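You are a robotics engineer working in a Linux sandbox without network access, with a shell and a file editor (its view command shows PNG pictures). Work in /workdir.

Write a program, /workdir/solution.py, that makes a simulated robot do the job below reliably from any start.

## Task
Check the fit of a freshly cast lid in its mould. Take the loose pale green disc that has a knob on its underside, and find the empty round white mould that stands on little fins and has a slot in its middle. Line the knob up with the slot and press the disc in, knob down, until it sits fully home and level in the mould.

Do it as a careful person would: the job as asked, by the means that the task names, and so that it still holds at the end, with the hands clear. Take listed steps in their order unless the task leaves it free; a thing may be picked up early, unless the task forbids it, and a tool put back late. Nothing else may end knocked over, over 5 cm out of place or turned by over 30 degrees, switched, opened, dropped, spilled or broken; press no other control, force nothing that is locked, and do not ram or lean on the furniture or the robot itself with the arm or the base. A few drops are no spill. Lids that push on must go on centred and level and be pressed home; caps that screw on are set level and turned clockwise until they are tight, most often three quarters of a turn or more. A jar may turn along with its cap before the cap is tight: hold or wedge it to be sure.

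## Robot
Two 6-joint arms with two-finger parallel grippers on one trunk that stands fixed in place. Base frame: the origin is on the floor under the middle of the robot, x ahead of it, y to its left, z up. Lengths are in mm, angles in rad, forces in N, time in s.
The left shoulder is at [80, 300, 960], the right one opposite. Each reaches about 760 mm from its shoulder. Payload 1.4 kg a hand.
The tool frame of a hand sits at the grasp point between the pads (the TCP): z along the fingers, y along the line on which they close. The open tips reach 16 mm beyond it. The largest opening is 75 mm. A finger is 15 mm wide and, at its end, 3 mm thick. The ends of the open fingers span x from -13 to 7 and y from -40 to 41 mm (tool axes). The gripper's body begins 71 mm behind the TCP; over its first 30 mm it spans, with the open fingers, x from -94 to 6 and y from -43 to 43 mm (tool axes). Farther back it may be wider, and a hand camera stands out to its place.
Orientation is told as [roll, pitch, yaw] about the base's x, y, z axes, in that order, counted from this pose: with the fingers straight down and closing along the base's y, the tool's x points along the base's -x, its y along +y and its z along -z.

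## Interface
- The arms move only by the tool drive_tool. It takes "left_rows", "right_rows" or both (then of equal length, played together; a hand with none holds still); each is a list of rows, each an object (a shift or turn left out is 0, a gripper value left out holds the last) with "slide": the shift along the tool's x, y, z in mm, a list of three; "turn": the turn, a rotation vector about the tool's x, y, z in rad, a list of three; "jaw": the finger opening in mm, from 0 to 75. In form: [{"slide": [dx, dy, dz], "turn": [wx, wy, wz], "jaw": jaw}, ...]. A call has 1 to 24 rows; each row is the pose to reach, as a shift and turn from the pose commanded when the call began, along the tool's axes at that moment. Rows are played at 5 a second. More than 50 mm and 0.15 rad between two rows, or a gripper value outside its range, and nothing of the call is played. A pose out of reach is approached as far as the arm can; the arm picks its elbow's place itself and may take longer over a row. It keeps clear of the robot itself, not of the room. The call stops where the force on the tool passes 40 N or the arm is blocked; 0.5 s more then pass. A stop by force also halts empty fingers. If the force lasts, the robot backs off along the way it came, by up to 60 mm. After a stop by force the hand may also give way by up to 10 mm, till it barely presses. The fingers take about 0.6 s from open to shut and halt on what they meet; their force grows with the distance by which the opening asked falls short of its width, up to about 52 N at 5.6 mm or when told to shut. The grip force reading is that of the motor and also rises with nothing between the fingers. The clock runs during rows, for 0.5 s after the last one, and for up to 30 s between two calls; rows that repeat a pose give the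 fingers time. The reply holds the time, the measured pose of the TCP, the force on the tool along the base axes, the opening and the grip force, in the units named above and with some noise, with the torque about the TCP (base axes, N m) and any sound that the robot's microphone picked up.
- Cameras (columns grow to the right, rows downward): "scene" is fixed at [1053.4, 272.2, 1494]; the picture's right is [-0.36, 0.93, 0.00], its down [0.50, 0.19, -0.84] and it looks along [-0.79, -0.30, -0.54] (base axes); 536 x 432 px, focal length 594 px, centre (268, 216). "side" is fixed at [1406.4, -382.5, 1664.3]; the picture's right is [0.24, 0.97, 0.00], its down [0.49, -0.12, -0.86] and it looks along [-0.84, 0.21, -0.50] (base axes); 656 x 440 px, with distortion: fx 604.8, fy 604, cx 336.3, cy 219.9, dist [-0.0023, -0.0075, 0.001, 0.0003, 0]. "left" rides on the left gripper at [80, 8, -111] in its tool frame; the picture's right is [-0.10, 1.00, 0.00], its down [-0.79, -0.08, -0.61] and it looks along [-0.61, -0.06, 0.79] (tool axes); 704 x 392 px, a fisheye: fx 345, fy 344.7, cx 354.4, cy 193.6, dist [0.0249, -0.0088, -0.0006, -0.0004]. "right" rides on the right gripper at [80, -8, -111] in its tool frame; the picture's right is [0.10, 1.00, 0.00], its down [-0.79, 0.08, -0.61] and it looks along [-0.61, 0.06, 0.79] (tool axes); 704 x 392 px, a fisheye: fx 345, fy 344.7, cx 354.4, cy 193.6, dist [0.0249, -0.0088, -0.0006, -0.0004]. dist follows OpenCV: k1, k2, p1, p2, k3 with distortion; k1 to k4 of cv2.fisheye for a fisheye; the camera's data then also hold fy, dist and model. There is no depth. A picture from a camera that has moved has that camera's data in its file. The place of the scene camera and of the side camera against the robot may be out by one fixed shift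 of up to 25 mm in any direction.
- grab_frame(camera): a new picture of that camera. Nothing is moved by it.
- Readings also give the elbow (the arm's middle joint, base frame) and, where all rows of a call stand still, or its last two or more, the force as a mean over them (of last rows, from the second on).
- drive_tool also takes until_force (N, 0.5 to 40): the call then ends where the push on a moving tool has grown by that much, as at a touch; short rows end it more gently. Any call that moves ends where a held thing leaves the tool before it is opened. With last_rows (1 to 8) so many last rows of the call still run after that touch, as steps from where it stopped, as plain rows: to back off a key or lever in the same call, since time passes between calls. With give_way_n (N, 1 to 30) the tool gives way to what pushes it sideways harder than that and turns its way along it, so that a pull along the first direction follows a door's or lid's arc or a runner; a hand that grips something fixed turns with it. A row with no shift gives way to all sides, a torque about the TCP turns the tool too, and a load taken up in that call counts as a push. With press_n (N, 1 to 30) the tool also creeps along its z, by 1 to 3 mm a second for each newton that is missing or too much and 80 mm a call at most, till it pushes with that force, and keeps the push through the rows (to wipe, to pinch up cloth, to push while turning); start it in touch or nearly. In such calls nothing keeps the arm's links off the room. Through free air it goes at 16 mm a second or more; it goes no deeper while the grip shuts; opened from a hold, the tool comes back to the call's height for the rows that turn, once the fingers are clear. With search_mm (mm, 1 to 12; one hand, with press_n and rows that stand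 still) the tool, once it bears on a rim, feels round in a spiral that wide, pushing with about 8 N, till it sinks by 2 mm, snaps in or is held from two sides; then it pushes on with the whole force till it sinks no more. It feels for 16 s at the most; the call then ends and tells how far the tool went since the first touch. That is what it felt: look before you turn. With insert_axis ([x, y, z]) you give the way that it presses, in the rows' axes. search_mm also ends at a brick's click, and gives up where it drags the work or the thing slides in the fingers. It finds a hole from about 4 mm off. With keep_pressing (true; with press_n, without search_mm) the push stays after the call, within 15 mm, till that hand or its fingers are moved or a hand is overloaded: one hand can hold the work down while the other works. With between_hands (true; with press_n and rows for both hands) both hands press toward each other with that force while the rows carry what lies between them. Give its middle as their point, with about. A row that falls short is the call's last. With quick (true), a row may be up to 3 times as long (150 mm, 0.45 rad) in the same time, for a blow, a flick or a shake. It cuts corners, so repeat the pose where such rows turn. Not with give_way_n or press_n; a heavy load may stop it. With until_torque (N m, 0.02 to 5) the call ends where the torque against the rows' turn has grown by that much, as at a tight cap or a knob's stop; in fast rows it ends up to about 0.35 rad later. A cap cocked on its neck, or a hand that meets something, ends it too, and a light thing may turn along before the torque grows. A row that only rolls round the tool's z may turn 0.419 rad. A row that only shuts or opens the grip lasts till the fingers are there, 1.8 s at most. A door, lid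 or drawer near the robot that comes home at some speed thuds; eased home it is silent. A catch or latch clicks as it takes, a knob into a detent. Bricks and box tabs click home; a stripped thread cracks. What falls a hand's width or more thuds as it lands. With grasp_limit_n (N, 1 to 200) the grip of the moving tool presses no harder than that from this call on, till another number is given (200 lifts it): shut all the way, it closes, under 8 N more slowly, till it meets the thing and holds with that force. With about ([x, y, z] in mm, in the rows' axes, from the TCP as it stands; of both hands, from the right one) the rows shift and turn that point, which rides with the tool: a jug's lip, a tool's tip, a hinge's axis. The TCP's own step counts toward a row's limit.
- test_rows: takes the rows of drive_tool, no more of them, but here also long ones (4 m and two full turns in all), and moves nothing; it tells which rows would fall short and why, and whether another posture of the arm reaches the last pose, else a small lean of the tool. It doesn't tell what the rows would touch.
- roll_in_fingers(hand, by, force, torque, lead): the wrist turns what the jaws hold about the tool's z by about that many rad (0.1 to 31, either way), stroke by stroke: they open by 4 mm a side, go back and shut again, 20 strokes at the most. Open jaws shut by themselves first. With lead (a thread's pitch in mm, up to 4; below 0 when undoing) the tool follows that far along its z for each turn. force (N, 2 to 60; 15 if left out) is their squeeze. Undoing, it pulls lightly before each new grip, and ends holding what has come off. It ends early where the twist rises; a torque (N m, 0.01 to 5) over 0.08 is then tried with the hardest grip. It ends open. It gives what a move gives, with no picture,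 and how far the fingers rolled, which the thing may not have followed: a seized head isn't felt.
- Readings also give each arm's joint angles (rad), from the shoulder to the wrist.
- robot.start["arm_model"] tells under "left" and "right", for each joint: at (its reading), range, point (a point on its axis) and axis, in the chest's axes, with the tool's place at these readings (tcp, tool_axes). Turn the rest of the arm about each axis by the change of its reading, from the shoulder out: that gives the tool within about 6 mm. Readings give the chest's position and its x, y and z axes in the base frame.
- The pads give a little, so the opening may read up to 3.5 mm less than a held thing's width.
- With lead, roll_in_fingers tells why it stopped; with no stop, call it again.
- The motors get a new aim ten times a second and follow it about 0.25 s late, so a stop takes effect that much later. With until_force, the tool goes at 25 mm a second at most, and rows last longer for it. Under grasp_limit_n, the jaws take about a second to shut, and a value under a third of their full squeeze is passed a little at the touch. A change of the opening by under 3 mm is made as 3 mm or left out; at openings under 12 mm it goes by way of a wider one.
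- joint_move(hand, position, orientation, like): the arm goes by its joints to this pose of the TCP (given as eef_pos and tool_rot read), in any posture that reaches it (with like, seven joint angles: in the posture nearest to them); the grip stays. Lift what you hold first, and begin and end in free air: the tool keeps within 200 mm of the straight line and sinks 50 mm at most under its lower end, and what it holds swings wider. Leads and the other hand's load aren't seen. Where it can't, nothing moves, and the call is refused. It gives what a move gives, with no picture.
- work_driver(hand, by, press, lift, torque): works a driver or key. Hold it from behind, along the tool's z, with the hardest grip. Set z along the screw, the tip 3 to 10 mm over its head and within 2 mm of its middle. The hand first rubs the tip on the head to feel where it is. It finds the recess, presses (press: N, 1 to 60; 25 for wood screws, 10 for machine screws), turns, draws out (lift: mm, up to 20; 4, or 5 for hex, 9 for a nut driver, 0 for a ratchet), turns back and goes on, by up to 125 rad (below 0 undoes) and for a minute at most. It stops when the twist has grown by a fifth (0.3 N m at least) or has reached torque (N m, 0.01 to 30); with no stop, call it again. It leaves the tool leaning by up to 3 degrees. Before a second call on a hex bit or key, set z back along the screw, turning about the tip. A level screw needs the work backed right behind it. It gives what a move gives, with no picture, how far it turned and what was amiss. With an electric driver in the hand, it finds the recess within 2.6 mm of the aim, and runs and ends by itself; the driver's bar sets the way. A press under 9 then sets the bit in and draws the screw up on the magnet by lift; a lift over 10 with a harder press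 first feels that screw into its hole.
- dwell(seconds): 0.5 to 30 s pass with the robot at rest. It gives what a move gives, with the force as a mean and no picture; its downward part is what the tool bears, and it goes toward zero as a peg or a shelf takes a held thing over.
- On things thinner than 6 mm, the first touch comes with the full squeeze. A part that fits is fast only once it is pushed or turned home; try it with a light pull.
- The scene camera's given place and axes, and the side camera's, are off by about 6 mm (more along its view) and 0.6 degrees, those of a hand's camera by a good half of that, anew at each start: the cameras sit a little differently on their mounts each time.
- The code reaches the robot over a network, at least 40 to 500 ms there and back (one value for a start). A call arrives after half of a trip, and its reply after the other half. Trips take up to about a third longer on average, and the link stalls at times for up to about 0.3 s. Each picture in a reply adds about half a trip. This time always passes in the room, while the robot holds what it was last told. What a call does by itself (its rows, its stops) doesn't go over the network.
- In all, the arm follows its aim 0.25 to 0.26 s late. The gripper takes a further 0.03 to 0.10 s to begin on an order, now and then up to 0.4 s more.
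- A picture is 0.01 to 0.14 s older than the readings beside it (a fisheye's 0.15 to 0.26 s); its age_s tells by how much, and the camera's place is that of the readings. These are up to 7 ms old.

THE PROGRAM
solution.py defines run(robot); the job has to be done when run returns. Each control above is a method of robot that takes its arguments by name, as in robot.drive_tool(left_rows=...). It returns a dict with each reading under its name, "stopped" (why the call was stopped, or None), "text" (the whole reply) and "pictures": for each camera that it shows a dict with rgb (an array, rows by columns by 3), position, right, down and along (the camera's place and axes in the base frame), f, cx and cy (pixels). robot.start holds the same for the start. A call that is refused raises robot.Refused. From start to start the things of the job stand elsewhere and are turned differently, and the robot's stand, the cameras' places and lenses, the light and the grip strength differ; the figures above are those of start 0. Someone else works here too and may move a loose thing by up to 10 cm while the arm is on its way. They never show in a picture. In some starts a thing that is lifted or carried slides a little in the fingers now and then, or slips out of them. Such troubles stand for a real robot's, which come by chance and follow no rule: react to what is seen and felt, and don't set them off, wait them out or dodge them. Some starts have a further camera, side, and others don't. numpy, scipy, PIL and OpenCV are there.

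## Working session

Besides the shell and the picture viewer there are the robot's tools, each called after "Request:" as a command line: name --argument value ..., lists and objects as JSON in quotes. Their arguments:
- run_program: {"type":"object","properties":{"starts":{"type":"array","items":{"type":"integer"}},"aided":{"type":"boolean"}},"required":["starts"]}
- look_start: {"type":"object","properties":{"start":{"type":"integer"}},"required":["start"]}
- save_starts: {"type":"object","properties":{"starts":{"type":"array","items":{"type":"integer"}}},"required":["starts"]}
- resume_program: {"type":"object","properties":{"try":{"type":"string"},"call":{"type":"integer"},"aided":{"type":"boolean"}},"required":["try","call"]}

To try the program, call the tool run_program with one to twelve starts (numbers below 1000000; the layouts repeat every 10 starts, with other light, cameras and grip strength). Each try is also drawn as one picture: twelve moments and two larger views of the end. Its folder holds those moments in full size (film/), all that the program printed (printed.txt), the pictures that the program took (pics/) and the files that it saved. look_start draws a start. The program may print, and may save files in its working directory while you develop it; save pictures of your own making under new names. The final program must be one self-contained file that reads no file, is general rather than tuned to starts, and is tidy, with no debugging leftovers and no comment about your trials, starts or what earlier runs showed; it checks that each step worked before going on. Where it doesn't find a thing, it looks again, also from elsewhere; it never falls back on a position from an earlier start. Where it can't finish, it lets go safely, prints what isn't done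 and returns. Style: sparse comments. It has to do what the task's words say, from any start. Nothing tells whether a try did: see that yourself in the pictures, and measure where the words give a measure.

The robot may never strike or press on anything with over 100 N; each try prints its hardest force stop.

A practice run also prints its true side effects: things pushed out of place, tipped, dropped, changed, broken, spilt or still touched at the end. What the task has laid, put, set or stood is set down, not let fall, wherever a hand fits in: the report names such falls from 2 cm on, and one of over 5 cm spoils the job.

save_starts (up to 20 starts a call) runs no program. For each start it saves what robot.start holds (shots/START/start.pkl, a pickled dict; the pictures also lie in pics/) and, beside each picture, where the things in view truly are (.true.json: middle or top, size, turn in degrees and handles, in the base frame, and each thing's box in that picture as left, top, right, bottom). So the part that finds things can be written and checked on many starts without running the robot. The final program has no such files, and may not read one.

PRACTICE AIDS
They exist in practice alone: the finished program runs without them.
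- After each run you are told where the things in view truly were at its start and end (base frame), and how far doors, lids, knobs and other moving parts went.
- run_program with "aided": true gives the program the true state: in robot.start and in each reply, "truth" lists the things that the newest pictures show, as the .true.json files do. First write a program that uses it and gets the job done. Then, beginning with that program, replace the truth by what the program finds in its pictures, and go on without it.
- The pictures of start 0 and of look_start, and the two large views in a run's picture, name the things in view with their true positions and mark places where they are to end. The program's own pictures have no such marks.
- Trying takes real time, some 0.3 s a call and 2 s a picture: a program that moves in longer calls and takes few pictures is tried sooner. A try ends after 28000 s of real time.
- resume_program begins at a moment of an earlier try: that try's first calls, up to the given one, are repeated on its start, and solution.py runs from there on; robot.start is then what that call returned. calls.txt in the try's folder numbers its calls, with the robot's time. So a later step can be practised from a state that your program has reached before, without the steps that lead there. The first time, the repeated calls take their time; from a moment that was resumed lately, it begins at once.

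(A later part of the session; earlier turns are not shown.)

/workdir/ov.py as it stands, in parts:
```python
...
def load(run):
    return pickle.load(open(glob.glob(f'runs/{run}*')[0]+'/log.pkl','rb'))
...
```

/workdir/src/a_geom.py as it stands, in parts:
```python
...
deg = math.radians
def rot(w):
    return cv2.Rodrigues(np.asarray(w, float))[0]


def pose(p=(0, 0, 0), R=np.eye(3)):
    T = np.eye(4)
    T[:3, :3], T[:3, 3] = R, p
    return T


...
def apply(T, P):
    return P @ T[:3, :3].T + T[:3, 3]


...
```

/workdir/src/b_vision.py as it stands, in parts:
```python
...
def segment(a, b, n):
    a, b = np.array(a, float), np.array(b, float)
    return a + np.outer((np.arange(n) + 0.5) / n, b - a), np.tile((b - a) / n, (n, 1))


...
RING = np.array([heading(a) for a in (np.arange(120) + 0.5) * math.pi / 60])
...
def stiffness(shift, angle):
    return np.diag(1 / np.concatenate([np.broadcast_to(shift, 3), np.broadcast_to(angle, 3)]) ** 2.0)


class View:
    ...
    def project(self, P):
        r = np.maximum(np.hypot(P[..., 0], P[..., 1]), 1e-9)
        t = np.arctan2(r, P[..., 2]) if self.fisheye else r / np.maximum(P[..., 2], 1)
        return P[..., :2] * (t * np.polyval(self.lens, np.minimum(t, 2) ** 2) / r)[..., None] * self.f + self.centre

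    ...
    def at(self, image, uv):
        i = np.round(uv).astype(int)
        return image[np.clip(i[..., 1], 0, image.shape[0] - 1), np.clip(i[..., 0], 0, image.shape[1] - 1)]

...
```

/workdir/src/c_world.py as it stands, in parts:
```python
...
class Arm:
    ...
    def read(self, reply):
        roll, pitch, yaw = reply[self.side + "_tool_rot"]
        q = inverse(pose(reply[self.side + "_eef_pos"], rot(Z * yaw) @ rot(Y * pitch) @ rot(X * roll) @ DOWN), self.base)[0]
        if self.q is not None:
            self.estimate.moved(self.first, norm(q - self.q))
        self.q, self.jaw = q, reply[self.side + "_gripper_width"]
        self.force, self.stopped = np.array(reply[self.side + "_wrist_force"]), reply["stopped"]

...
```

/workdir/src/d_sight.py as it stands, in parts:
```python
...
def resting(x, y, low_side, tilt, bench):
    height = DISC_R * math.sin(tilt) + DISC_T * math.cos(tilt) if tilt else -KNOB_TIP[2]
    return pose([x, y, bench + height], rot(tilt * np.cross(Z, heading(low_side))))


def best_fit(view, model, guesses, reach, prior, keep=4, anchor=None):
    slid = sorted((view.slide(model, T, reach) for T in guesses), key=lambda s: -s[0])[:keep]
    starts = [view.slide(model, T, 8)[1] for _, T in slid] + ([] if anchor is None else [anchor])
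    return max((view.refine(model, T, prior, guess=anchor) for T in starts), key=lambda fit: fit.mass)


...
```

```bash
cd /workdir; cat src/c_world.py; cat src/d_sight.py
```

```text
class Setback(Exception):
    """A step didn't work; the job is taken up again from a fresh look."""


class Estimate:
    """Kalman filter over each arm's joint errors (a fixed and a wandering part), the bench height and the things."""
    BENCH, MOULD, DISC = 24, slice(25, 28), slice(28, 31)
    WANDER, PLAY = deg(0.4), deg(0.08)

    def __init__(self):
        arm = [deg(1.5)] + [deg(2.8)] * 5 + [self.WANDER] * 6
        self.x, self.P = np.zeros(31), np.diag(np.array(arm * 2 + [6] + [30, 30, 1] * 2, float) ** 2)
        self.x[self.BENCH] = BENCH_GUESS

    def reset(self, part, value, spread):
        self.x[part], self.P[part], self.P[:, part] = value, 0, 0
        self.P[part, part] = np.diag(np.square(spread))

    def moved(self, first, way):
        part, keep = slice(first + 6, first + 12), math.exp(-way / 1.5)
        self.x[part] *= keep
        self.P[part] *= keep
        self.P[:, part] *= keep
        self.P[part, part] += np.eye(6) * (self.WANDER ** 2 * (1 - keep ** 2) + self.PLAY ** 2 * min(1, way / 0.01))

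    def linearise(self, seen):
        T = seen(self.x)
        return T, np.column_stack([diff(T, seen(self.x + e * 1e-3)) * 1e3 for e in np.eye(len(self.x))])

    def predict(self, seen):
        T, J = self.linearise(seen)
        return T, J @ self.P @ J.T

    def update(self, seen, T, noise):
        before = self.x
        for _ in range(3):
            G, J = self.linearise(seen)
            gain = self.P @ J.T @ inv(J @ self.P @ J.T + noise)
            self.x = before + gain @ (diff(G, T) + J @ (self.x - before))
        self.P = self.P - gain @ J @ self.P
        self.P = (self.P + self.P.T) / 2


class Arm:
    """Takes true tool poses and drives the joints to them, pushing through their friction."""
    FRICTION = np.array([4, 12, 12, 12, 8, 7]) * 1e-3

    def __init__(self, robot, side, estimate):
        self.robot, self.side, self.estimate = robot, side, estimate
        self.first, self.sign = (0, 1) if side == "left" else (12, -1)
        self.base = np.round(robot.start["chest position"], -1) + [60, 300 * self.sign, 0]
        self.q = None
        self.read(robot.start)
        self.aim, self.lag = self.q, np.array([self.FRICTION, -self.FRICTION])
        self.mount, self.mount_score = inv(forward(self.q, self.base)) @ View(robot.start["pictures"][side]).given, 0.0
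        self.view(robot.start["pictures"][side])

    def read(self, reply):
        roll, pitch, yaw = reply[self.side + "_tool_rot"]
        q = inverse(pose(reply[self.side + "_eef_pos"], rot(Z * yaw) @ rot(Y * pitch) @ rot(X * roll) @ DOWN), self.base)[0]
        if self.q is not None:
            self.estimate.moved(self.first, norm(q - self.q))
        self.q, self.jaw = q, reply[self.side + "_gripper_width"]
        self.force, self.stopped = np.array(reply[self.side + "_wrist_force"]), reply["stopped"]

    def view(self, picture=None):
        """A picture of the hand's camera. The open fingers in it tell how the camera sits on its mount."""
        view = View(picture or self.robot.grab_frame(camera=self.side)["pictures"][self.side])
        if self.jaw > OPEN - 1 and self.mount_score < 0.88:
            fit = view.refine(finger_model(self.jaw), inv(self.mount), stiffness(7, 0.005), (12, 8, 5, 3, 2, 1.2, 0.7))
            if fit.score > max(0.55, self.mount_score):
                self.mount, self.mount_score = inv(fit.T), fit.score
        view.mask_hand(self.mount, self.jaw)
        return view

    def errors(self, x=None):
        x = self.estimate.x if x is None else x
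        return x[self.first:self.first + 6] + x[self.first + 6:self.first + 12]

    def tool(self, x=None):
        return forward(self.q + self.errors(x), self.base)

    def camera(self, x=None):
        return self.tool(x) @ self.mount

    def solve(self, T):
        q, beyond = inverse(T, self.base)
        q = q - self.errors()
        return q, joint_room(q) - beyond

    def room(self, *poses):
        return min(self.solve(T)[1] for T in poses)

    def azimuth(self, p):
        return math.atan2(p[1] - self.base[1], p[0] - self.base[0])

    def send(self, aims, jaw=None, **options):
        for i in range(0, len(aims), 24):
            start, rows = forward(self.aim, self.base), []
            for q in aims[i:i + 24]:
                d = diff(start, forward(q, self.base))
                rows.append({"slide": d[:3].tolist(), "turn": d[3:].tolist(), **({} if jaw is None else {"jaw": jaw})})
            self.read(self.robot.drive_tool(**{self.side + "_rows": rows}, **options))
            self.aim = q
            if self.stopped or abs(self.q - self.aim).max() > 0.2:
                self.aim = self.q
                return

    def follow(self, path, jaw=None, learn=True):
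        marks, n = np.vstack([self.q, path]), len(path)
        ways = [np.sign(d) * (abs(d) > 1e-3) for d in (marks[min(i + 3, n)] - marks[max(i - 2, 0)] for i in range(n))]
        rest, band = self.lag.mean(0), (self.lag[0] - self.lag[1]) / 2
        aims = [q + rest + band * way for q, way in zip(path, ways)]
        self.send(aims + aims[-1:] * 2 + [path[-1] + rest], jaw)
        if self.stopped:
            raise Setback("the %s arm was stopped: %s" % (self.side, self.stopped))
        if learn:
            short = np.clip(path[-1] - self.q, -0.008, 0.008)
            self.lag += 0.15 * short * abs(ways[-1]) + 0.35 * short * np.clip([ways[-1], -ways[-1]], 0, 1)
            self.lag = np.clip(self.lag, -2.5 * self.FRICTION, 2.5 * self.FRICTION)

    def go(self, *goals, pace=30.0, jaw=None, learn=True):
        """Straight lines through the goals, at pace mm a row."""
        path, here, q = [], self.tool(), self.q
        for goal in goals:
            end, room = self.solve(goal)
            if room < 0:
                raise Setback("a pose is out of the %s arm's reach" % self.side)
            d = diff(here, goal)
            n = math.ceil(max(norm(d[:3]) / pace, norm(d[3:]) / min(0.1, pace / 200), 0.01))
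            knots = [(0, q)] + [(i, a) for i in range(1, n) for a, room in [self.solve(here @ twist(d * i / n))] if room > 0]
            at, angles = zip(*knots, (n, end))
            path += list(np.column_stack([np.interp(np.arange(1, n + 1), at, a) for a in np.transpose(angles)]))
            here, q = goal, end
        self.follow(path, jaw, learn)

    def trim(self, point, shift, joints=(1, 3, 4), rows=1, learn=True):
        """Shift a point of the tool by a few joints alone, which is finer than a move of them all."""
        T, dq = self.tool(), np.zeros(6)
        local = apply(inv(T), point)
        J = np.column_stack([apply(forward(self.q + self.errors() + np.eye(6)[j] * 1e-3, self.base), local) - point for j in joints])
        dq[list(joints)] = np.linalg.lstsq(J * 1e3, shift, rcond=0.05)[0]
        self.follow([self.q + dq * (i + 1) / rows for i in range(rows)], learn=learn)

    def fingers(self, jaw, **options):
        self.send([self.aim] * 4, jaw, **options)


SPINS = np.arange(60) * math.pi / 60
GRIP = np.array([1.5, 0, 9.5])
KNOB_TIP = -Z * (DISC_T + KNOB_DEEP)


def resting(x, y, low_side, tilt, bench):
    height = DISC_R * math.sin(tilt) + DISC_T * math.cos(tilt) if tilt else -KNOB_TIP[2]
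    return pose([x, y, bench + height], rot(tilt * np.cross(Z, heading(low_side))))


def best_fit(view, model, guesses, reach, prior, keep=4, anchor=None):
    slid = sorted((view.slide(model, T, reach) for T in guesses), key=lambda s: -s[0])[:keep]
    starts = [view.slide(model, T, 8)[1] for _, T in slid] + ([] if anchor is None else [anchor])
    return max((view.refine(model, T, prior, guess=anchor) for T in starts), key=lambda fit: fit.mass)


def best_turn(view, model, fit, angles, prior):
    fits = [view.refine(model, fit.T @ turn(Z * a), prior, (2, 1.3, 0.9, 0.6)) for a in angles]
    return max(fits + [fit], key=lambda f: f.mass)


def knob_votes(view, T):
    """Evidence for each of SPINS as the knob's direction in the plate's frame T."""
    prior = stiffness(1.5, [0.02, 0.02, 1e-4])
    return np.array([view.evidence(knob_model, view.refine(disc_model, T @ turn(Z * a), prior, (1.2, 0.7)).T) for a in SPINS])


def peak(votes):
    i = int(votes.argmax())
    left, mid, right = votes.take([i - 1, i, i + 1], mode="wrap")
    return SPINS[i] + SPINS[1] * 0.5 * (left - right) / min(left - 2 * mid + right, -1e-6)


class Scene:
    """Where the mould and the disc are."""

    def __init__(self, robot):
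        self.robot, self.estimate, self.random = robot, Estimate(), np.random.default_rng(0)
        self.arms = [Arm(robot, side, self.estimate) for side in ("left", "right")]
        self.tilt, self.votes, self.held = 0.0, np.zeros(len(SPINS)), None

    def bench(self):
        return self.estimate.x[Estimate.BENCH]

    def mould(self, x=None):
        x = self.estimate.x if x is None else x
        px, py, yaw = x[Estimate.MOULD]
        return pose([px, py, x[Estimate.BENCH] + MOULD_H], rot(Z * yaw))

    def plate(self, x=None):
        x = self.estimate.x if x is None else x
        return resting(*x[Estimate.DISC], self.tilt, x[Estimate.BENCH])

    def disc(self):
        return self.plate() @ turn(Z * peak(self.votes))

    def track(self, arm, view, where, model):
        """Look for a thing where it is expected and learn from what is seen. Returns its fit, or None."""
        def seen(x):
            return inv(arm.camera(x)) @ where(x)

        G, spread = self.estimate.predict(seen)
        spread = spread + inv(stiffness(0.5, 0.007))
        pixels = math.sqrt(np.trace(spread[:3, :3])) * view.f[0] / norm(G[:3, 3])
        samples = self.random.multivariate_normal(np.zeros(6), spread, int(min(60, 2 * pixels)))
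        guesses = [G] + [G @ twist(s) for s in samples]
        if G[2, 3] < 30:
            return None
        fit = best_fit(view, model, guesses, 10 + 2.5 * pixels, inv(4 * spread), 4 if pixels > 6 else 1, G)
        if model is mould_model:
            steps = min(15, 1 + int(math.sqrt(spread[5, 5]) / deg(1.2)))
            fit = best_turn(view, model, fit, deg(3 if steps < 15 else 6) * np.arange(-steps, steps + 1), stiffness(5, 0.04))
        noise = inv(fit.info + stiffness(100, 1)) + inv(stiffness(0.15, [0.006, 0.006, 0.006 if model is mould_model else 10]))
        miss = diff(G, fit.T)
        odd = miss @ inv(spread + noise) @ miss
        note(model.__name__, 'score', fit.score, 'seen', fit.seen, 'px', pixels, 'odd', odd, miss * [1, 1, 1, 57, 57, 57], T=fit.T, model=model.__name__)
        if fit.score < 0.42 or fit.seen < 0.3 or odd > 40:
            return None
        self.estimate.update(seen, fit.T, noise)
        return fit

    def see_mould(self, arm, view):
        view.solids = {} if self.held is None else {in_disc: inv(arm.mount) @ self.held}
        return self.track(arm, view, self.mould, mould_model)

    def see_disc(self, arm, view):
        view.solids = {in_mould: inv(arm.camera()) @ self.mould()}
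        fit = self.track(arm, view, self.plate, plate_model)
        if fit:
            G = inv(arm.camera()) @ self.plate()
            v = knob_votes(view, fit.T @ turn(-Z * diff(G, fit.T)[5]))
            self.votes += v
            note('spin', math.degrees(peak(v)), v.max(), 'sum', math.degrees(peak(self.votes)), votes=v)
        return fit

    def see_held(self, arm, view, wide=False):
        view.solids = {in_mould: inv(arm.camera()) @ self.mould()}
        G = inv(arm.mount) @ self.held
        prior = stiffness(4, [0.1, 0.1, 0.02])
        starts = [G] + [inv(arm.mount) @ pose(GRIP) @ twist(self.random.normal(size=6) * [2, 0.5, 2, 0.04, 0.1, 0.04]) @ pose(-GRIP) @ self.held
                        for _ in range(12 if wide else 0)]
        fit = max((view.refine(disc_model, T, prior, (5, 3, 2, 1.3, 0.9, 0.6), G) for T in starts), key=lambda f: f.mass)
        note('held', fit.score, fit.seen, diff(G, fit.T) * [1, 1, 1, 57, 57, 57], T=fit.T, model='disc_model')
        if fit.score < 0.4:
            return None
        self.held = arm.mount @ fit.T
        return fit
```

```bash
cd /workdir; cat src/x2.py; cat src/dev.py; cat ov.py
```

```text
def grasp(azimuth, tilt):
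    return pose(-Z * DISC_T / 2, leaning(azimuth, tilt)) @ pose(-GRIP)
def raised(T, h): return pose(Z * h) @ T
def run(robot):
    s = Scene(robot); est = s.estimate
    d, m = truth(), truth('mould knob small')
    est.reset(est.DISC, d['centre'][:2] + [0], [3, 3, 1]); est.reset(est.MOULD, m['top'][:2] + [deg(m['yaw'] + 90)], [3, 3, .05])
    note('true spin', (d['yaw'] + 90) % 180)
    for b in s.arms:
        T = b.tool()
        if T[2, 3] < 1000: b.go(pose([T[0, 3] - 30, T[1, 3], 1020], leaning(0, deg(15))))
    def plan(arms):
        best = []
        for a in arms:
          for phi in np.arange(0, 6.28, .05):
            for tilt in range(30, 58, 3):
                G = grasp(phi, deg(tilt))
                for k in (0, 1):
                    M = s.mould() @ turn(Z * k * math.pi)
                    best.append((min(a.room(s.disc() @ G, raised(M @ G, 38), raised(M @ G, 10)), 20) - .5 * abs(tilt - 40) - 5 * abs(a.solve(M @ G)[0][4]), phi, tilt, k, s.arms.index(a)))
        return max(best)
    a = s.arms[plan(s.arms)[4]]; o = s.arms[1 - s.arms.index(a)]
    def look(mould=True):
        v = a.view()
        ok = s.see_disc(a, v) if s.held is None else s.see_held(a, v)
        if mould: s.see_mould(a, v)
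        return ok
    def survey(b, p, da, back, up, tilt):
        az = b.azimuth(p) + da
        for extra in range(0, 300, 10):
            T = pose(p - heading(az) * (back + extra) + Z * up, leaning(az, deg(tilt)))
            if b.room(T) > 8: return b.go(T)
    home = o.tool(); survey(o, s.mould()[:3, 3], 0, 120, 90, 30); s.see_mould(o, o.view()); o.go(home)
    p = s.plate()[:3, 3]
    survey(a, p, 0, 110, 100, 28); look()
    for da in (.5, -.5):
        survey(a, p, da, 70, 25, 48); look()
    _, phi, tilt, k, _ = best = plan([a]); note('plan', best); G = grasp(phi, deg(tilt))
    def tr():
        t = truth(); m = truth('mould knob small'); return 'truth %s %s %s | %s %s' % (t['centre'], t['yaw'], t['tilt'], m['top'], m['yaw'])
    def pick():
        for back in (50, 20, 0):
            a.go(s.disc() @ G @ pose(-Z * back), pace=25 if back > 30 else 8); look(False)
            note('back', back, diff(s.disc() @ G @ pose(-Z * back), a.tool()) * [1, 1, 1, 57, 57, 57], tr())
            if truth()['tilt'] > 5: return False
        s.held = inv(a.tool()) @ s.disc()
        a.fingers(62); note('grip', a.jaw)
        a.go(raised(a.tool(), 15), pace=8); s.see_held(a, a.view(), True); note('in hand', diff(inv(G), s.held) * [1, 1, 1, 57, 57, 57], tr())
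        return True
    if not pick(): return
    def over(h): return s.mould() @ turn(Z * k * math.pi) @ pose(Z * h) @ inv(s.held)
    def rel(): return inv(s.mould() @ turn(Z * k * math.pi)) @ a.tool() @ s.held
    def say(tag):
        D = rel(); note('SAY', tag, 'tip', apply(D, KNOB_TIP), np.degrees(diff(np.eye(4), D)[3:]), 'F', a.force, tr(), rel=D, k=k, eye=(inv(s.mould() @ turn(Z * k * math.pi)) @ a.camera())[:3, 3])
    def observe():
        v = o.view(); keep = s.held; s.held = inv(o.tool()) @ a.tool() @ keep; f = s.see_mould(o, v)
        if f:
            M = f.T @ turn(Z * k * math.pi); v.solids = {in_mould: f.T}
            g = max((v.refine(disc_model, M @ rel() @ pose(e), stiffness(3, .03), (3, 2, 1.3, .9, .6)) for e in (0 * X, 2 * X, -2 * X, 2 * Y, -2 * Y)), key=lambda f: f.mass); D = inv(M) @ g.T
            note('OBS', g.score, apply(D, KNOB_TIP), np.degrees(diff(np.eye(4), D)[3:]), 'eye', inv(M)[:3, 3], T=g.T, model='disc_model', rel=D, eye=inv(M)[:3, 3])
        s.held = keep
    a.go(raised(a.tool(), 30)); a.go(over(45)); look()
    survey(o, s.mould()[:3, 3], 0, 130, 45, 42)
    for h in (34, 26):
        a.go(over(h), pace=6); look(); say('hover'); observe()
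    M = s.mould() @ turn(Z * k * math.pi)
    for i in range(2):
        tip = apply(rel(), KNOB_TIP); e = np.array([0, 2.5, -1.2]) - tip
        a.trim(apply(M, tip), M[:3, :3] @ e); look(); say('trim')
    observe()
    tip = apply(a.tool() @ s.held, KNOB_TIP)
    a.trim(tip, -Z * 6, (1,), 3, False); look(); say('down')
    aim = a.aim + np.eye(6)[1] * (a.lag[0, 1] + .012)
    T = forward(aim, a.base)
    path = [inverse(pose(-M[:3, 1] * u) @ T, a.base)[0] for u in np.linspace(0, 11, 12)]
    for i in range(0, 12, 4):
        a.send(path[i:i + 4]); look(); say('slide')
    a.follow([a.q], learn=False); look(); say('rest')
    if rel()[2, 3] > 19: return
    for i in range(2):
        h = rel()[2, 3]; a.go(over(10.5), pace=3, learn=False); look(); say('in')
    a.fingers(75); s.held = None; a.view(); note(tr())
    a.go(raised(a.tool(), 20), pace=8)
    a.go(raised(a.tool(), 10) @ pose(-Z * 40), jaw=0); a.view(); o.view(); note(tr())
    P = pose(s.mould()[:3, 3], a.tool()[:3, :3]) @ pose(-FINGER[3] * [1, 0, 1])
    a.go(raised(P, 8), pace=10); a.view()
    for push in (6, 15):
        a.send([a.aim] * 8, press_n=push, insert_axis=(a.tool()[:3, :3].T @ -Z).tolist()); note('press', a.force, diff(P, a.tool()), Recorder.log[-1][2]['text'][-150:].replace('\n', ' '), a.stopped); a.view(); note(tr())
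    a.aim = a.q; a.go(raised(P, 25), learn=False); a.go(raised(P, 20) @ pose(-Z * 30), jaw=75); a.view(); o.view(); note(tr())


import pickle, time
np.set_printoptions(precision=2, suppress=True, linewidth=200)
NOTES = []
def note(*a, **k):
    NOTES.append((len(Recorder.log), ' '.join(x if isinstance(x, str) else ('%.2f' % x if isinstance(x, float) else str(x)) for x in a), k))
class Recorder:
    log = []
    def __init__(s, robot):
        s.robot, s.start, s.Refused = robot, robot.start, robot.Refused
        s.log.append(('start', {}, robot.start))
    def __getattr__(s, name):
        def call(**kw):
            r = getattr(s.robot, name)(**kw); s.log.append((name, kw, r)); return r
        return call
def truth(name='knobbed disc casting'):
    for _, _, r in Recorder.log[::-1]:
        for t in r.get('truth') or []:
            if t['name'] == name: return t
_run = run
def run(robot):
    try: _run(Recorder(robot))
    finally:
        pickle.dump((Recorder.log, NOTES), open('log.pkl', 'wb'))
        open('notes.txt', 'w').write('\n'.join('%d %s' % n[:2] for n in NOTES) + '\n')
import sys,pickle,glob,re
exec(''.join(open('src/'+f).read() for f in ('a_geom.py','b_vision.py','c_world.py','d_sight.py')))
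def load(run):
    return pickle.load(open(glob.glob(f'runs/{run}*')[0]+'/log.pkl','rb'))
def tile(L,N,i,z=2.4,size=(640,420),draw=True):
    pic=list(L[i-1][2]['pictures'].values())[0];v=View(pic)
    F=[n for n in N if n[0]==i and 'T' in n[2]]
    c=v.project(apply(F[-1][2]['T'],np.array([0,0,-5.]))) if F else np.array([352,150.])
    sg=-1 if v.fisheye else 1
    M=np.array([[sg*z,0,size[0]/2-sg*z*c[0]],[0,sg*z,size[1]/2-sg*z*c[1]]])
    im=cv2.warpAffine(np.asarray(pic['rgb']),M,size,flags=cv2.INTER_CUBIC)
    for n,col in zip(F if draw else [],[(255,0,0),(0,0,255),(255,160,0),(0,200,200)]):
        uv=v.outline(globals()[n[2]['model']],n[2]['T'])[1]
        for p in uv@M[:,:2].T+M[:,2]: cv2.circle(im,(int(p[0]*16),int(p[1]*16)),14,col,-1,cv2.LINE_AA,4)
    cv2.putText(im,str(i),(4,18),0,.6,(255,0,255),2);return im
def sheet(ims,cols=3,out='v/a.png'):
    ims=ims+[ims[0]*0]*(-len(ims)%cols)
    cv2.imwrite(out,np.vstack([np.hstack(ims[i:i+cols]) for i in range(0,len(ims),cols)])[...,::-1])
if __name__=='__main__':
    L,N=load(sys.argv[1]);z=float(sys.argv[2])
    sheet([tile(L,N,int(a.strip('r')),z,draw='r' not in a) for a in sys.argv[3:]],3 if len(sys.argv)>7 else 2)
```

```bash
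cd /workdir; python -c "
import pickle,cv2,numpy as np
ims=[]
for s in (0,3,9,15):
    d=pickle.load(open(f'shots/{s}/start.pkl','rb'))
    row=[]
    for c in ('scene','side','left','right'):
        if c in d['pictures']:
            im=np.asarray(d['pictures'][c]['rgb']); row.append(cv2.resize(im,(int(im.shape[1]*300/im.shape[0]),300)))
    r=np.hstack(row); ims.append(np.pad(r,((0,0),(0,2000-r.shape[1]),(0,0))))
cv2.imwrite('v/a.png',np.vstack(ims)[...,::-1])
for s in range(20):
    d=pickle.load(open(f'shots/{s}/start.pkl','rb'))
    print(s,[(c,np.round(p['position']).tolist(),round(p['f'])) for c,p in d['pictures'].items() if c in('scene','side')])
"; cat shots/0/pics/*scene.true.json | head -c 2500
```

```text
0 [('scene', [1053.0, 272.0, 1494.0], 594), ('side', [1406.0, -382.0, 1664.0], 605)]
1 [('scene', [72.0, -624.0, 1636.0], 416), ('side', [610.0, 572.0, 1637.0], 605)]
2 [('scene', [1125.0, -214.0, 1673.0], 594), ('side', [88.0, 636.0, 1671.0], 450)]
3 [('scene', [84.0, 788.0, 1776.0], 594), ('side', [822.0, -593.0, 1496.0], 605)]
4 [('scene', [1323.0, -601.0, 1682.0], 594), ('side', [1138.0, 114.0, 1506.0], 605)]
5 [('scene', [78.0, -551.0, 1544.0], 436), ('side', [106.0, 548.0, 1543.0], 442)]
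6 [('scene', [137.0, -425.0, 1674.0], 396), ('side', [136.0, 490.0, 1626.0], 491)]
7 [('scene', [184.0, -573.0, 1573.0], 447), ('side', [103.0, 440.0, 1645.0], 452)]
8 [('scene', [991.0, -402.0, 1508.0], 594), ('side', [316.0, -709.0, 1620.0], 605)]
9 [('scene', [199.0, 498.0, 1603.0], 474), ('side', [195.0, -494.0, 1603.0], 447)]
10 [('scene', [932.0, 374.0, 1561.0], 594), ('side', [-14.0, -440.0, 1730.0], 456)]
11 [('scene', [1509.0, -137.0, 1698.0], 594), ('side', [422.0, -826.0, 1523.0], 605)]
12 [('scene', [-30.0, -924.0, 1847.0], 594), ('side', [-62.0, 565.0, 1638.0], 461)]
13 [('scene', [147.0, 552.0, 1514.0], 470), ('side', [88.0, -610.0, 1944.0], 605)]
14 [('scene', [1128.0, 83.0, 1538.0], 594), ('side', [305.0, -780.0, 1541.0], 605)]
15 [('scene', [1407.0, -390.0, 1622.0], 594), ('side', [55.0, 929.0, 1621.0], 605)]
16 [('scene', [166.0, 461.0, 1662.0], 486), ('side', [716.0, -456.0, 1664.0], 605)]
17 [('scene', [66.0, -669.0, 1931.0], 594), ('side', [38.0, 606.0, 1964.0], 605)]
18 [('scene', [1055.0, -83.0, 1528.0], 594), ('side', [614.0, -701.0, 1569.0], 605)]
19 [('scene', [1151.0, 321.0, 1456.0], 594), ('side', [470.0, 696.0, 1458.0], 605)]
{"time_s": 0.0, "things": [{"name": "knobbed disc casting", "centre": [475.0, -160.0, 913.0], "size": [69.0, 69.0, 26.0], "yaw": 179.0, "tilt": 0, "foot_top_z": [900.0, 926.0], "box": [112, 258, 161, 291]}, {"name": "mould knob small", "top": [546.0, 5.0, 930.0], "size": [49.0, 49.0], "yaw": 124.0}, {"name": "ink pad", "centre": [649.0, 305.0, 907.0], "size": [110.0, 72.0, 14.0], "yaw": -90.0, "tilt": 0, "foot_top_z": [900.0, 914.0]}, {"name": "mould drawer", "centre": [553.0, 190.0, 775.0], "handles": [[336.0, 190.0, 790.0]], "moves": "slides", "axis": [-1.0, 0.0, 0.0], "now": 0.0, "shut_open": [0.0, 360.0]}, {"name": "thank-you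 card", "centre": [655.0, 175.0, 900.0], "size": [100.0, 65.0, 0.0], "yaw": -96.0, "tilt": 0, "foot_top_z": [900.0, 900.0], "box": [279, 416, 327, 432]}, {"name": "small finned lid mould", "centre": [546.0, 5.0, 917.0], "size": [96.0, 96.0, 35.0], "yaw": 124.0, "tilt": 0, "foot_top_z": [900.0, 935.0], "box": [180, 304, 254, 373]}, {"name": "gift box lid", "centre": [675.0, 460.0, 910.0], "size": [134.0, 134.0, 20.0], "yaw": -87.0, "tilt": 0, "foot_top_z": [900.0, 920.0]}, {"name": "finishing drawer", "centre": [553.0, -390.0, 775.0], "handles": [[336.0, -390.0, 790.0]], "moves": "slides", "axis": [-1.0, 0.0, 0.0], "now": 0.0, "shut_open": [0.0, 360.0]}, {"name": "ink pad lid", "centre": [722.0, 305.0, 903.0], "handles": [[758.0, 305.0, 907.0]], "moves": "turns", "axis": [0.0, 1.0, 0.0], "pivot": [686.0, 305.0, 912.0], "now": 180.0, "shut_open": [0.0, 180.0]}]}
```

View /workdir/v/a.png

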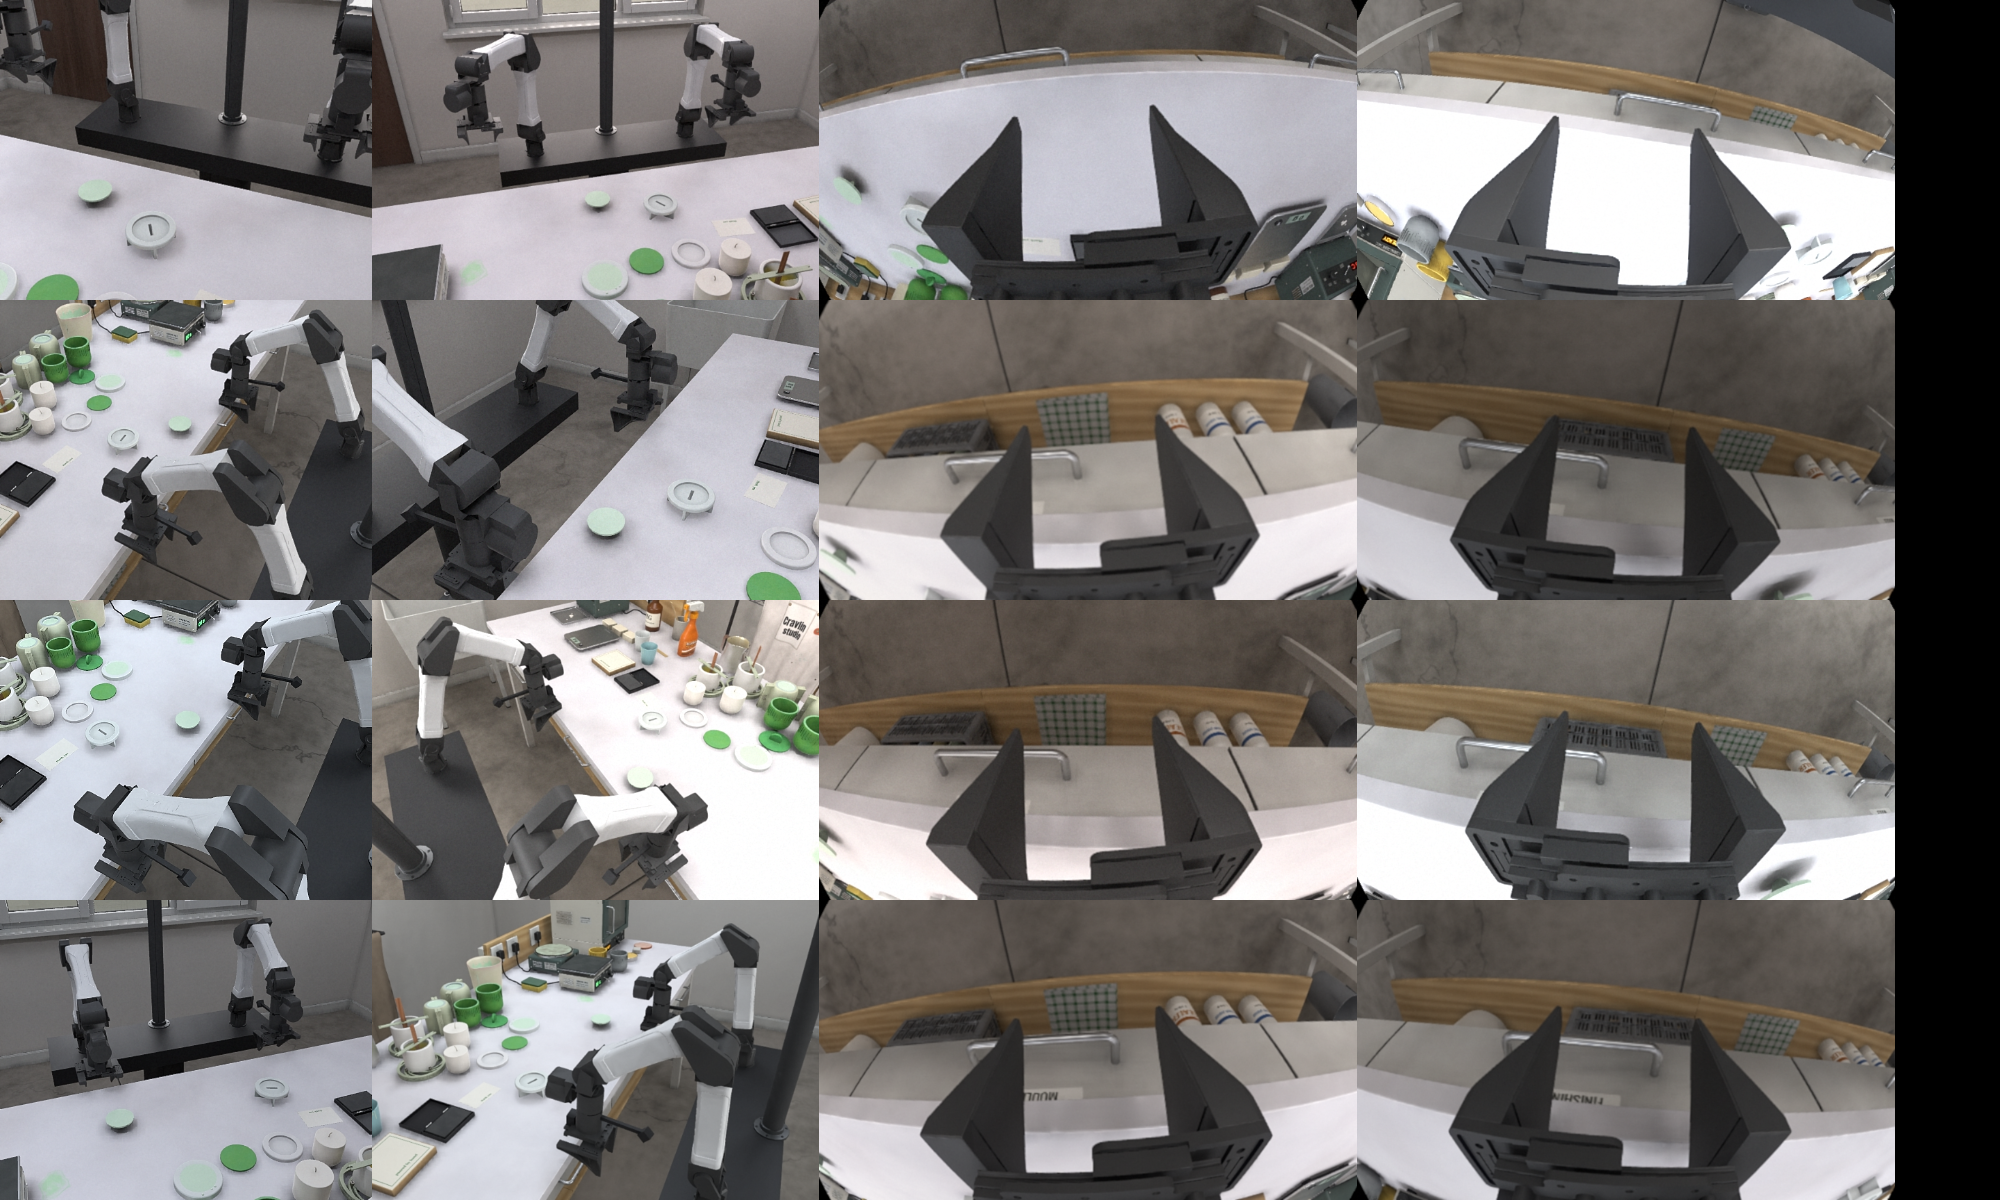

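```bash
cd /workdir; cat > t20.py <<'E'
import sys,pickle,glob,json,time
exec(''.join(open('src/'+f).read() for f in ('a_geom.py','b_vision.py','c_world.py','d_sight.py')))
np.set_printoptions(precision=2,suppress=True,linewidth=200)
def tr(s):
    out={}
    for f in glob.glob(f'shots/{s}/pics/*.true.json'):
        for t in json.load(open(f))['things']: out[t['name']]=t
    return out
def col(v,T,P):
    uv=v.project(apply(T,P)); return np.median(v.at(v.rgb,uv),0)
for s in range(20):
    d=pickle.load(open(f'shots/{s}/start.pkl','rb'));t=tr(s)
    for c in ('scene','side'):
        v=View(d['pictures'][c]);C=inv(v.given)
        D=C@resting(*t['knobbed disc casting']['centre'][:2],0,0,900)
        m=t['mould knob small'];M=C@pose(m['top'][:2]+[934.9],rot(Z*deg(m['yaw']+90)))
        f=best_fit(v,plate_model,[D],24,stiffness(10,.02));g=best_fit(v,mould_model,[M],24,stiffness(10,.02))
        a,b=col(v,f.T,RING*22),col(v,f.T,RING*60)
        gr=lambda a:math.log(a[1]/math.sqrt(a[0]*a[2]))
        sl=col(v,g.T,segment([-11,0,-4.75],[11,0,-4.75],12)[0]);fl=col(v,g.T,RING*22-Z*4.75)
        print(s,c,'disc %.2f %.0f'%(f.score,f.mass),a,b,'g %.3f %.3f'%(gr(a),gr(b)),'| mould %.2f %.0f'%(g.score,g.mass),sl,fl,'%.3f'%gr(fl),'off',apply(v.given,f.T[:3,3])-apply(v.given,D[:3,3]))
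E
python t20.py
```

```text
0 scene disc 0.54 51 [190. 210. 195.] [199. 195. 204.] g 0.087 -0.033 | mould 0.60 111 [78.  80.  81.5] [189.  194.  196.5] 0.007 off [-7.53 -3.54 19.42]
0 side disc 0.56 40 [199. 213. 197.] [202.5 194.5 201. ] g 0.073 -0.037 | mould 0.57 78 [104.5 105.  107. ] [195. 195. 197.] -0.005 off [-6.14 -0.12 13.03]
1 scene disc 0.70 43 [202. 216. 195.] [210. 201. 205.] g 0.085 -0.032 | mould 0.54 50 [120. 117. 118.] [201. 198. 197.] -0.005 off [14.97  6.16 15.42]
1 side disc 0.58 53 [217. 237. 217.] [225.5 222.  229. ] g 0.088 -0.023 | mould 0.66 123 [94.  95.5 95. ] [223.  227.  226.5] 0.010 off [5.47 4.35 6.3 ]
2 scene disc 0.70 72 [218. 244. 233.] [229. 231. 244.] g 0.079 -0.023 | mould 0.68 118 [129.5 137.5 143.5] [226. 236. 243.] 0.007 off [-2.18  0.73 10.98]
2 side disc 0.66 36 [200. 208. 187.] [213. 200. 200.] g 0.073 -0.031 | mould 0.50 55 [137. 131. 126.] [207. 200. 195.] -0.005 off [8.35 1.44 4.37]
3 scene disc 0.64 41 [195. 219. 202.] [203. 202. 211.] g 0.098 -0.024 | mould 0.59 72 [113.5 118.  119. ] [202.  208.5 212. ] 0.008 off [  4.24 -11.59  20.28]
3 side disc 0.62 71 [204. 224. 210.] [203.5 201.  211. ] g 0.079 -0.030 | mould 0.71 129 [109.  114.5 115.5] [203. 210. 213.] 0.010 off [-3.18  8.88 13.17]
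4 scene disc 0.63 45 [216. 225. 204.] [224. 211. 213.] g 0.069 -0.035 | mould 0.67 84 [122.  117.  112.5] [219.  214.5 211. ] -0.002 off [0.97 5.64 7.34]
4 side disc 0.63 68 [212. 233. 221.] [218. 217. 229.] g 0.074 -0.029 | mould 0.68 130 [95.  96.  98.5] [220.5 227.  233. ] 0.001 off [ 1.53 -8.48  6.59]
5 scene disc 0.52 44 [200. 216. 193.] [193.  188.5 188. ] g 0.095 -0.010 | mould 0.59 60 [107.5 107.5 103. ] [203. 205. 198.] 0.022 off [-4.85 -4.62 -0.47]
5 side disc 0.59 32 [217. 221. 193.] [230. 210. 206.] g 0.077 -0.036 | mould 0.58 80 [119.5 110.5 104. ] [210. 199. 189.] -0.001 off [ 4.28 -2.87  6.14]
6 scene disc 0.81 57 [202.  221.  205.5] [208. 206. 213.] g 0.081 -0.022 | mould 0.54 51 [75. 80. 81.] [216. 222. 222.] 0.014 off [ 2.4  -1.15  4.98]
6 side disc 0.68 50 [196. 222. 203.] [204.  207.5 213.5] g 0.107 -0.006 | mould 0.71 104 [85.  89.5 88.5] [201. 212. 211.] 0.029 off [ -2.44 -13.05  10.7 ]
7 scene disc 0.62 49 [212. 225. 201.] [221. 212. 213.] g 0.086 -0.023 | mould 0.58 66 [91.5 90.  86. ] [214. 213. 206.] 0.014 off [-2.97 -2.26 16.36]
7 side disc 0.59 37 [212.  217.5 189. ] [220.  204.  197.5] g 0.083 -0.022 | mould 0.53 66 [105.  98.  91.] [215. 206. 194.] 0.009 off [4.97 1.89 6.36]
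8 scene disc 0.59 66 [218. 244. 225.] [226.  227.5 235.5] g 0.097 -0.014 | mould 0.69 121 [154.5 161.  162. ] [224. 234. 235.] 0.020 off [-6.38 -8.11 15.16]
8 side disc 0.61 64 [234. 253. 232.] [238. 234. 237.] g 0.082 -0.015 | mould 0.64 98 [141.5 144.5 142.5] [231. 236. 233.] 0.017 off [-1.67 -4.8  14.76]
9 scene disc 0.68 48 [197. 224. 211.] [204. 209. 220.] g 0.094 -0.014 | mould 0.67 90 [117.  124.5 128.5] [205.  218.5 224. ] 0.019 off [14.92 -2.34 10.66]
9 side disc 0.65 53 [246. 255. 239.] [253. 252. 252.] g 0.050 -0.002 | mould 0.50 57 [172.5 173.5 169. ] [250. 252. 247.] 0.014 off [ 0.42  7.45 11.73]
10 scene disc 0.56 54 [212.5 227.  209. ] [220. 211. 216.] g 0.074 -0.033 | mould 0.62 114 [95.  94.5 95. ] [216. 216. 215.] 0.002 off [-6.9  -8.97 10.28]
10 side disc 0.76 56 [192. 211. 193.] [198.5 196.  199. ] g 0.092 -0.014 | mould 0.58 63 [83.  85.5 86.5] [195.  200.  198.5] 0.016 off [-1.75 -5.26 12.45]
11 scene disc 0.61 45 [212. 229. 204.] [220. 213. 213.] g 0.096 -0.016 | mould 0.71 92 [69. 69. 64.] [210.  212.  204.5] 0.023 off [-0.17 -0.7  -3.33]
11 side disc 0.61 60 [205. 232. 216.] [211. 216. 225.] g 0.098 -0.009 | mould 0.66 85 [102.  110.5 112.5] [203.5 216.  218. ] 0.025 off [-5.52  6.9  13.43]
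12 scene disc 0.67 43 [227. 242. 219.] [238.5 230.  233. ] g 0.082 -0.025 | mould 0.63 66 [130. 129. 126.] [231. 230. 227.] 0.004 off [14.31  6.27 16.58]
12 side disc 0.64 35 [218.5 229.  206. ] [230.  218.5 221. ] g 0.076 -0.031 | mould 0.56 65 [131.  127.  123.5] [220. 216. 211.] 0.003 off [7.1  3.25 3.19]
13 scene disc 0.56 38 [194. 207. 185.] [204.  192.5 194. ] g 0.089 -0.033 | mould 0.65 86 [106.5 103.   98.5] [200. 197. 193.] 0.003 off [ 4.61 -2.28  0.84]
13 side disc 0.79 61 [208. 210. 187.] [211. 192. 190.] g 0.063 -0.042 | mould 0.60 72 [122.5 113.5 108.5] [207.5 197.  190. ] -0.008 off [12.34  5.24 13.19]
14 scene disc 0.58 62 [220. 239. 222.] [230. 226. 232.] g 0.078 -0.022 | mould 0.63 116 [81.  82.5 82.5] [223.  227.5 228. ] 0.009 off [-1.76  6.   13.75]
14 side disc 0.57 52 [233. 255. 238.] [246.  246.  252.5] g 0.080 -0.013 | mould 0.57 80 [155. 161. 161.] [237. 247. 247.] 0.021 off [-9.16  9.19  6.82]
15 scene disc 0.59 47 [176.  198.  188.5] [181. 182. 193.] g 0.083 -0.027 | mould 0.71 97 [68.  75.  78.5] [169. 177. 182.] 0.009 off [ 4.45 11.03  9.08]
15 side disc 0.41 22 [ 98.   99.  100.5] [211. 215. 222.] g -0.002 -0.007 | mould 0.60 83 [127. 135. 136.] [210.  220.  222.5] 0.018 off [  6.54   6.91 -15.41]
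16 scene disc 0.66 49 [235. 237. 210.] [239.5 221.  215. ] g 0.065 -0.026 | mould 0.64 93 [85. 77. 69.] [234. 222. 212.] -0.003 off [-0.34 -7.15  4.05]
16 side disc 0.70 81 [227. 233. 206.] [230. 215. 211.] g 0.075 -0.024 | mould 0.61 98 [138.5 131.  125.5] [230. 221. 210.] 0.006 off [-5.05  3.64 12.36]
17 scene disc 0.69 51 [225. 228. 203.] [233.  214.5 211. ] g 0.065 -0.033 | mould 0.52 58 [112.5 104.   97. ] [226. 215. 206.] -0.004 off [ 1.82  2.18 10.35]
17 side disc 0.71 46 [203.  224.  210.5] [209.  209.5 218. ] g 0.080 -0.019 | mould 0.61 74 [102.  107.5 112.5] [203.  210.  213.5] 0.009 off [-12.69 -12.58   1.98]
18 scene disc 0.61 67 [202. 212. 188.] [212. 198. 198.] g 0.084 -0.034 | mould 0.65 118 [96.5 93.5 89.5] [215. 209. 203.] 0.000 off [-1.69 15.66 18.92]
18 side disc 0.62 69 [216. 230. 202.] [224. 212. 210.] g 0.096 -0.023 | mould 0.75 125 [126.5 124.5 118. ] [225. 222. 214.] 0.012 off [ 4.65  3.   12.17]
19 scene disc 0.58 53 [213. 221. 186.] [180. 166. 158.] g 0.105 -0.016 | mould 0.74 166 [129. 122. 112.] [224.  215.  198.5] 0.019 off [-4.87  5.62  3.46]
19 side disc 0.59 51 [196. 204. 175.] [207. 191. 185.] g 0.097 -0.024 | mould 0.64 126 [104.5  98.5  92. ] [205. 198. 186.] 0.014 off [-6.91 -6.13  7.65]
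```

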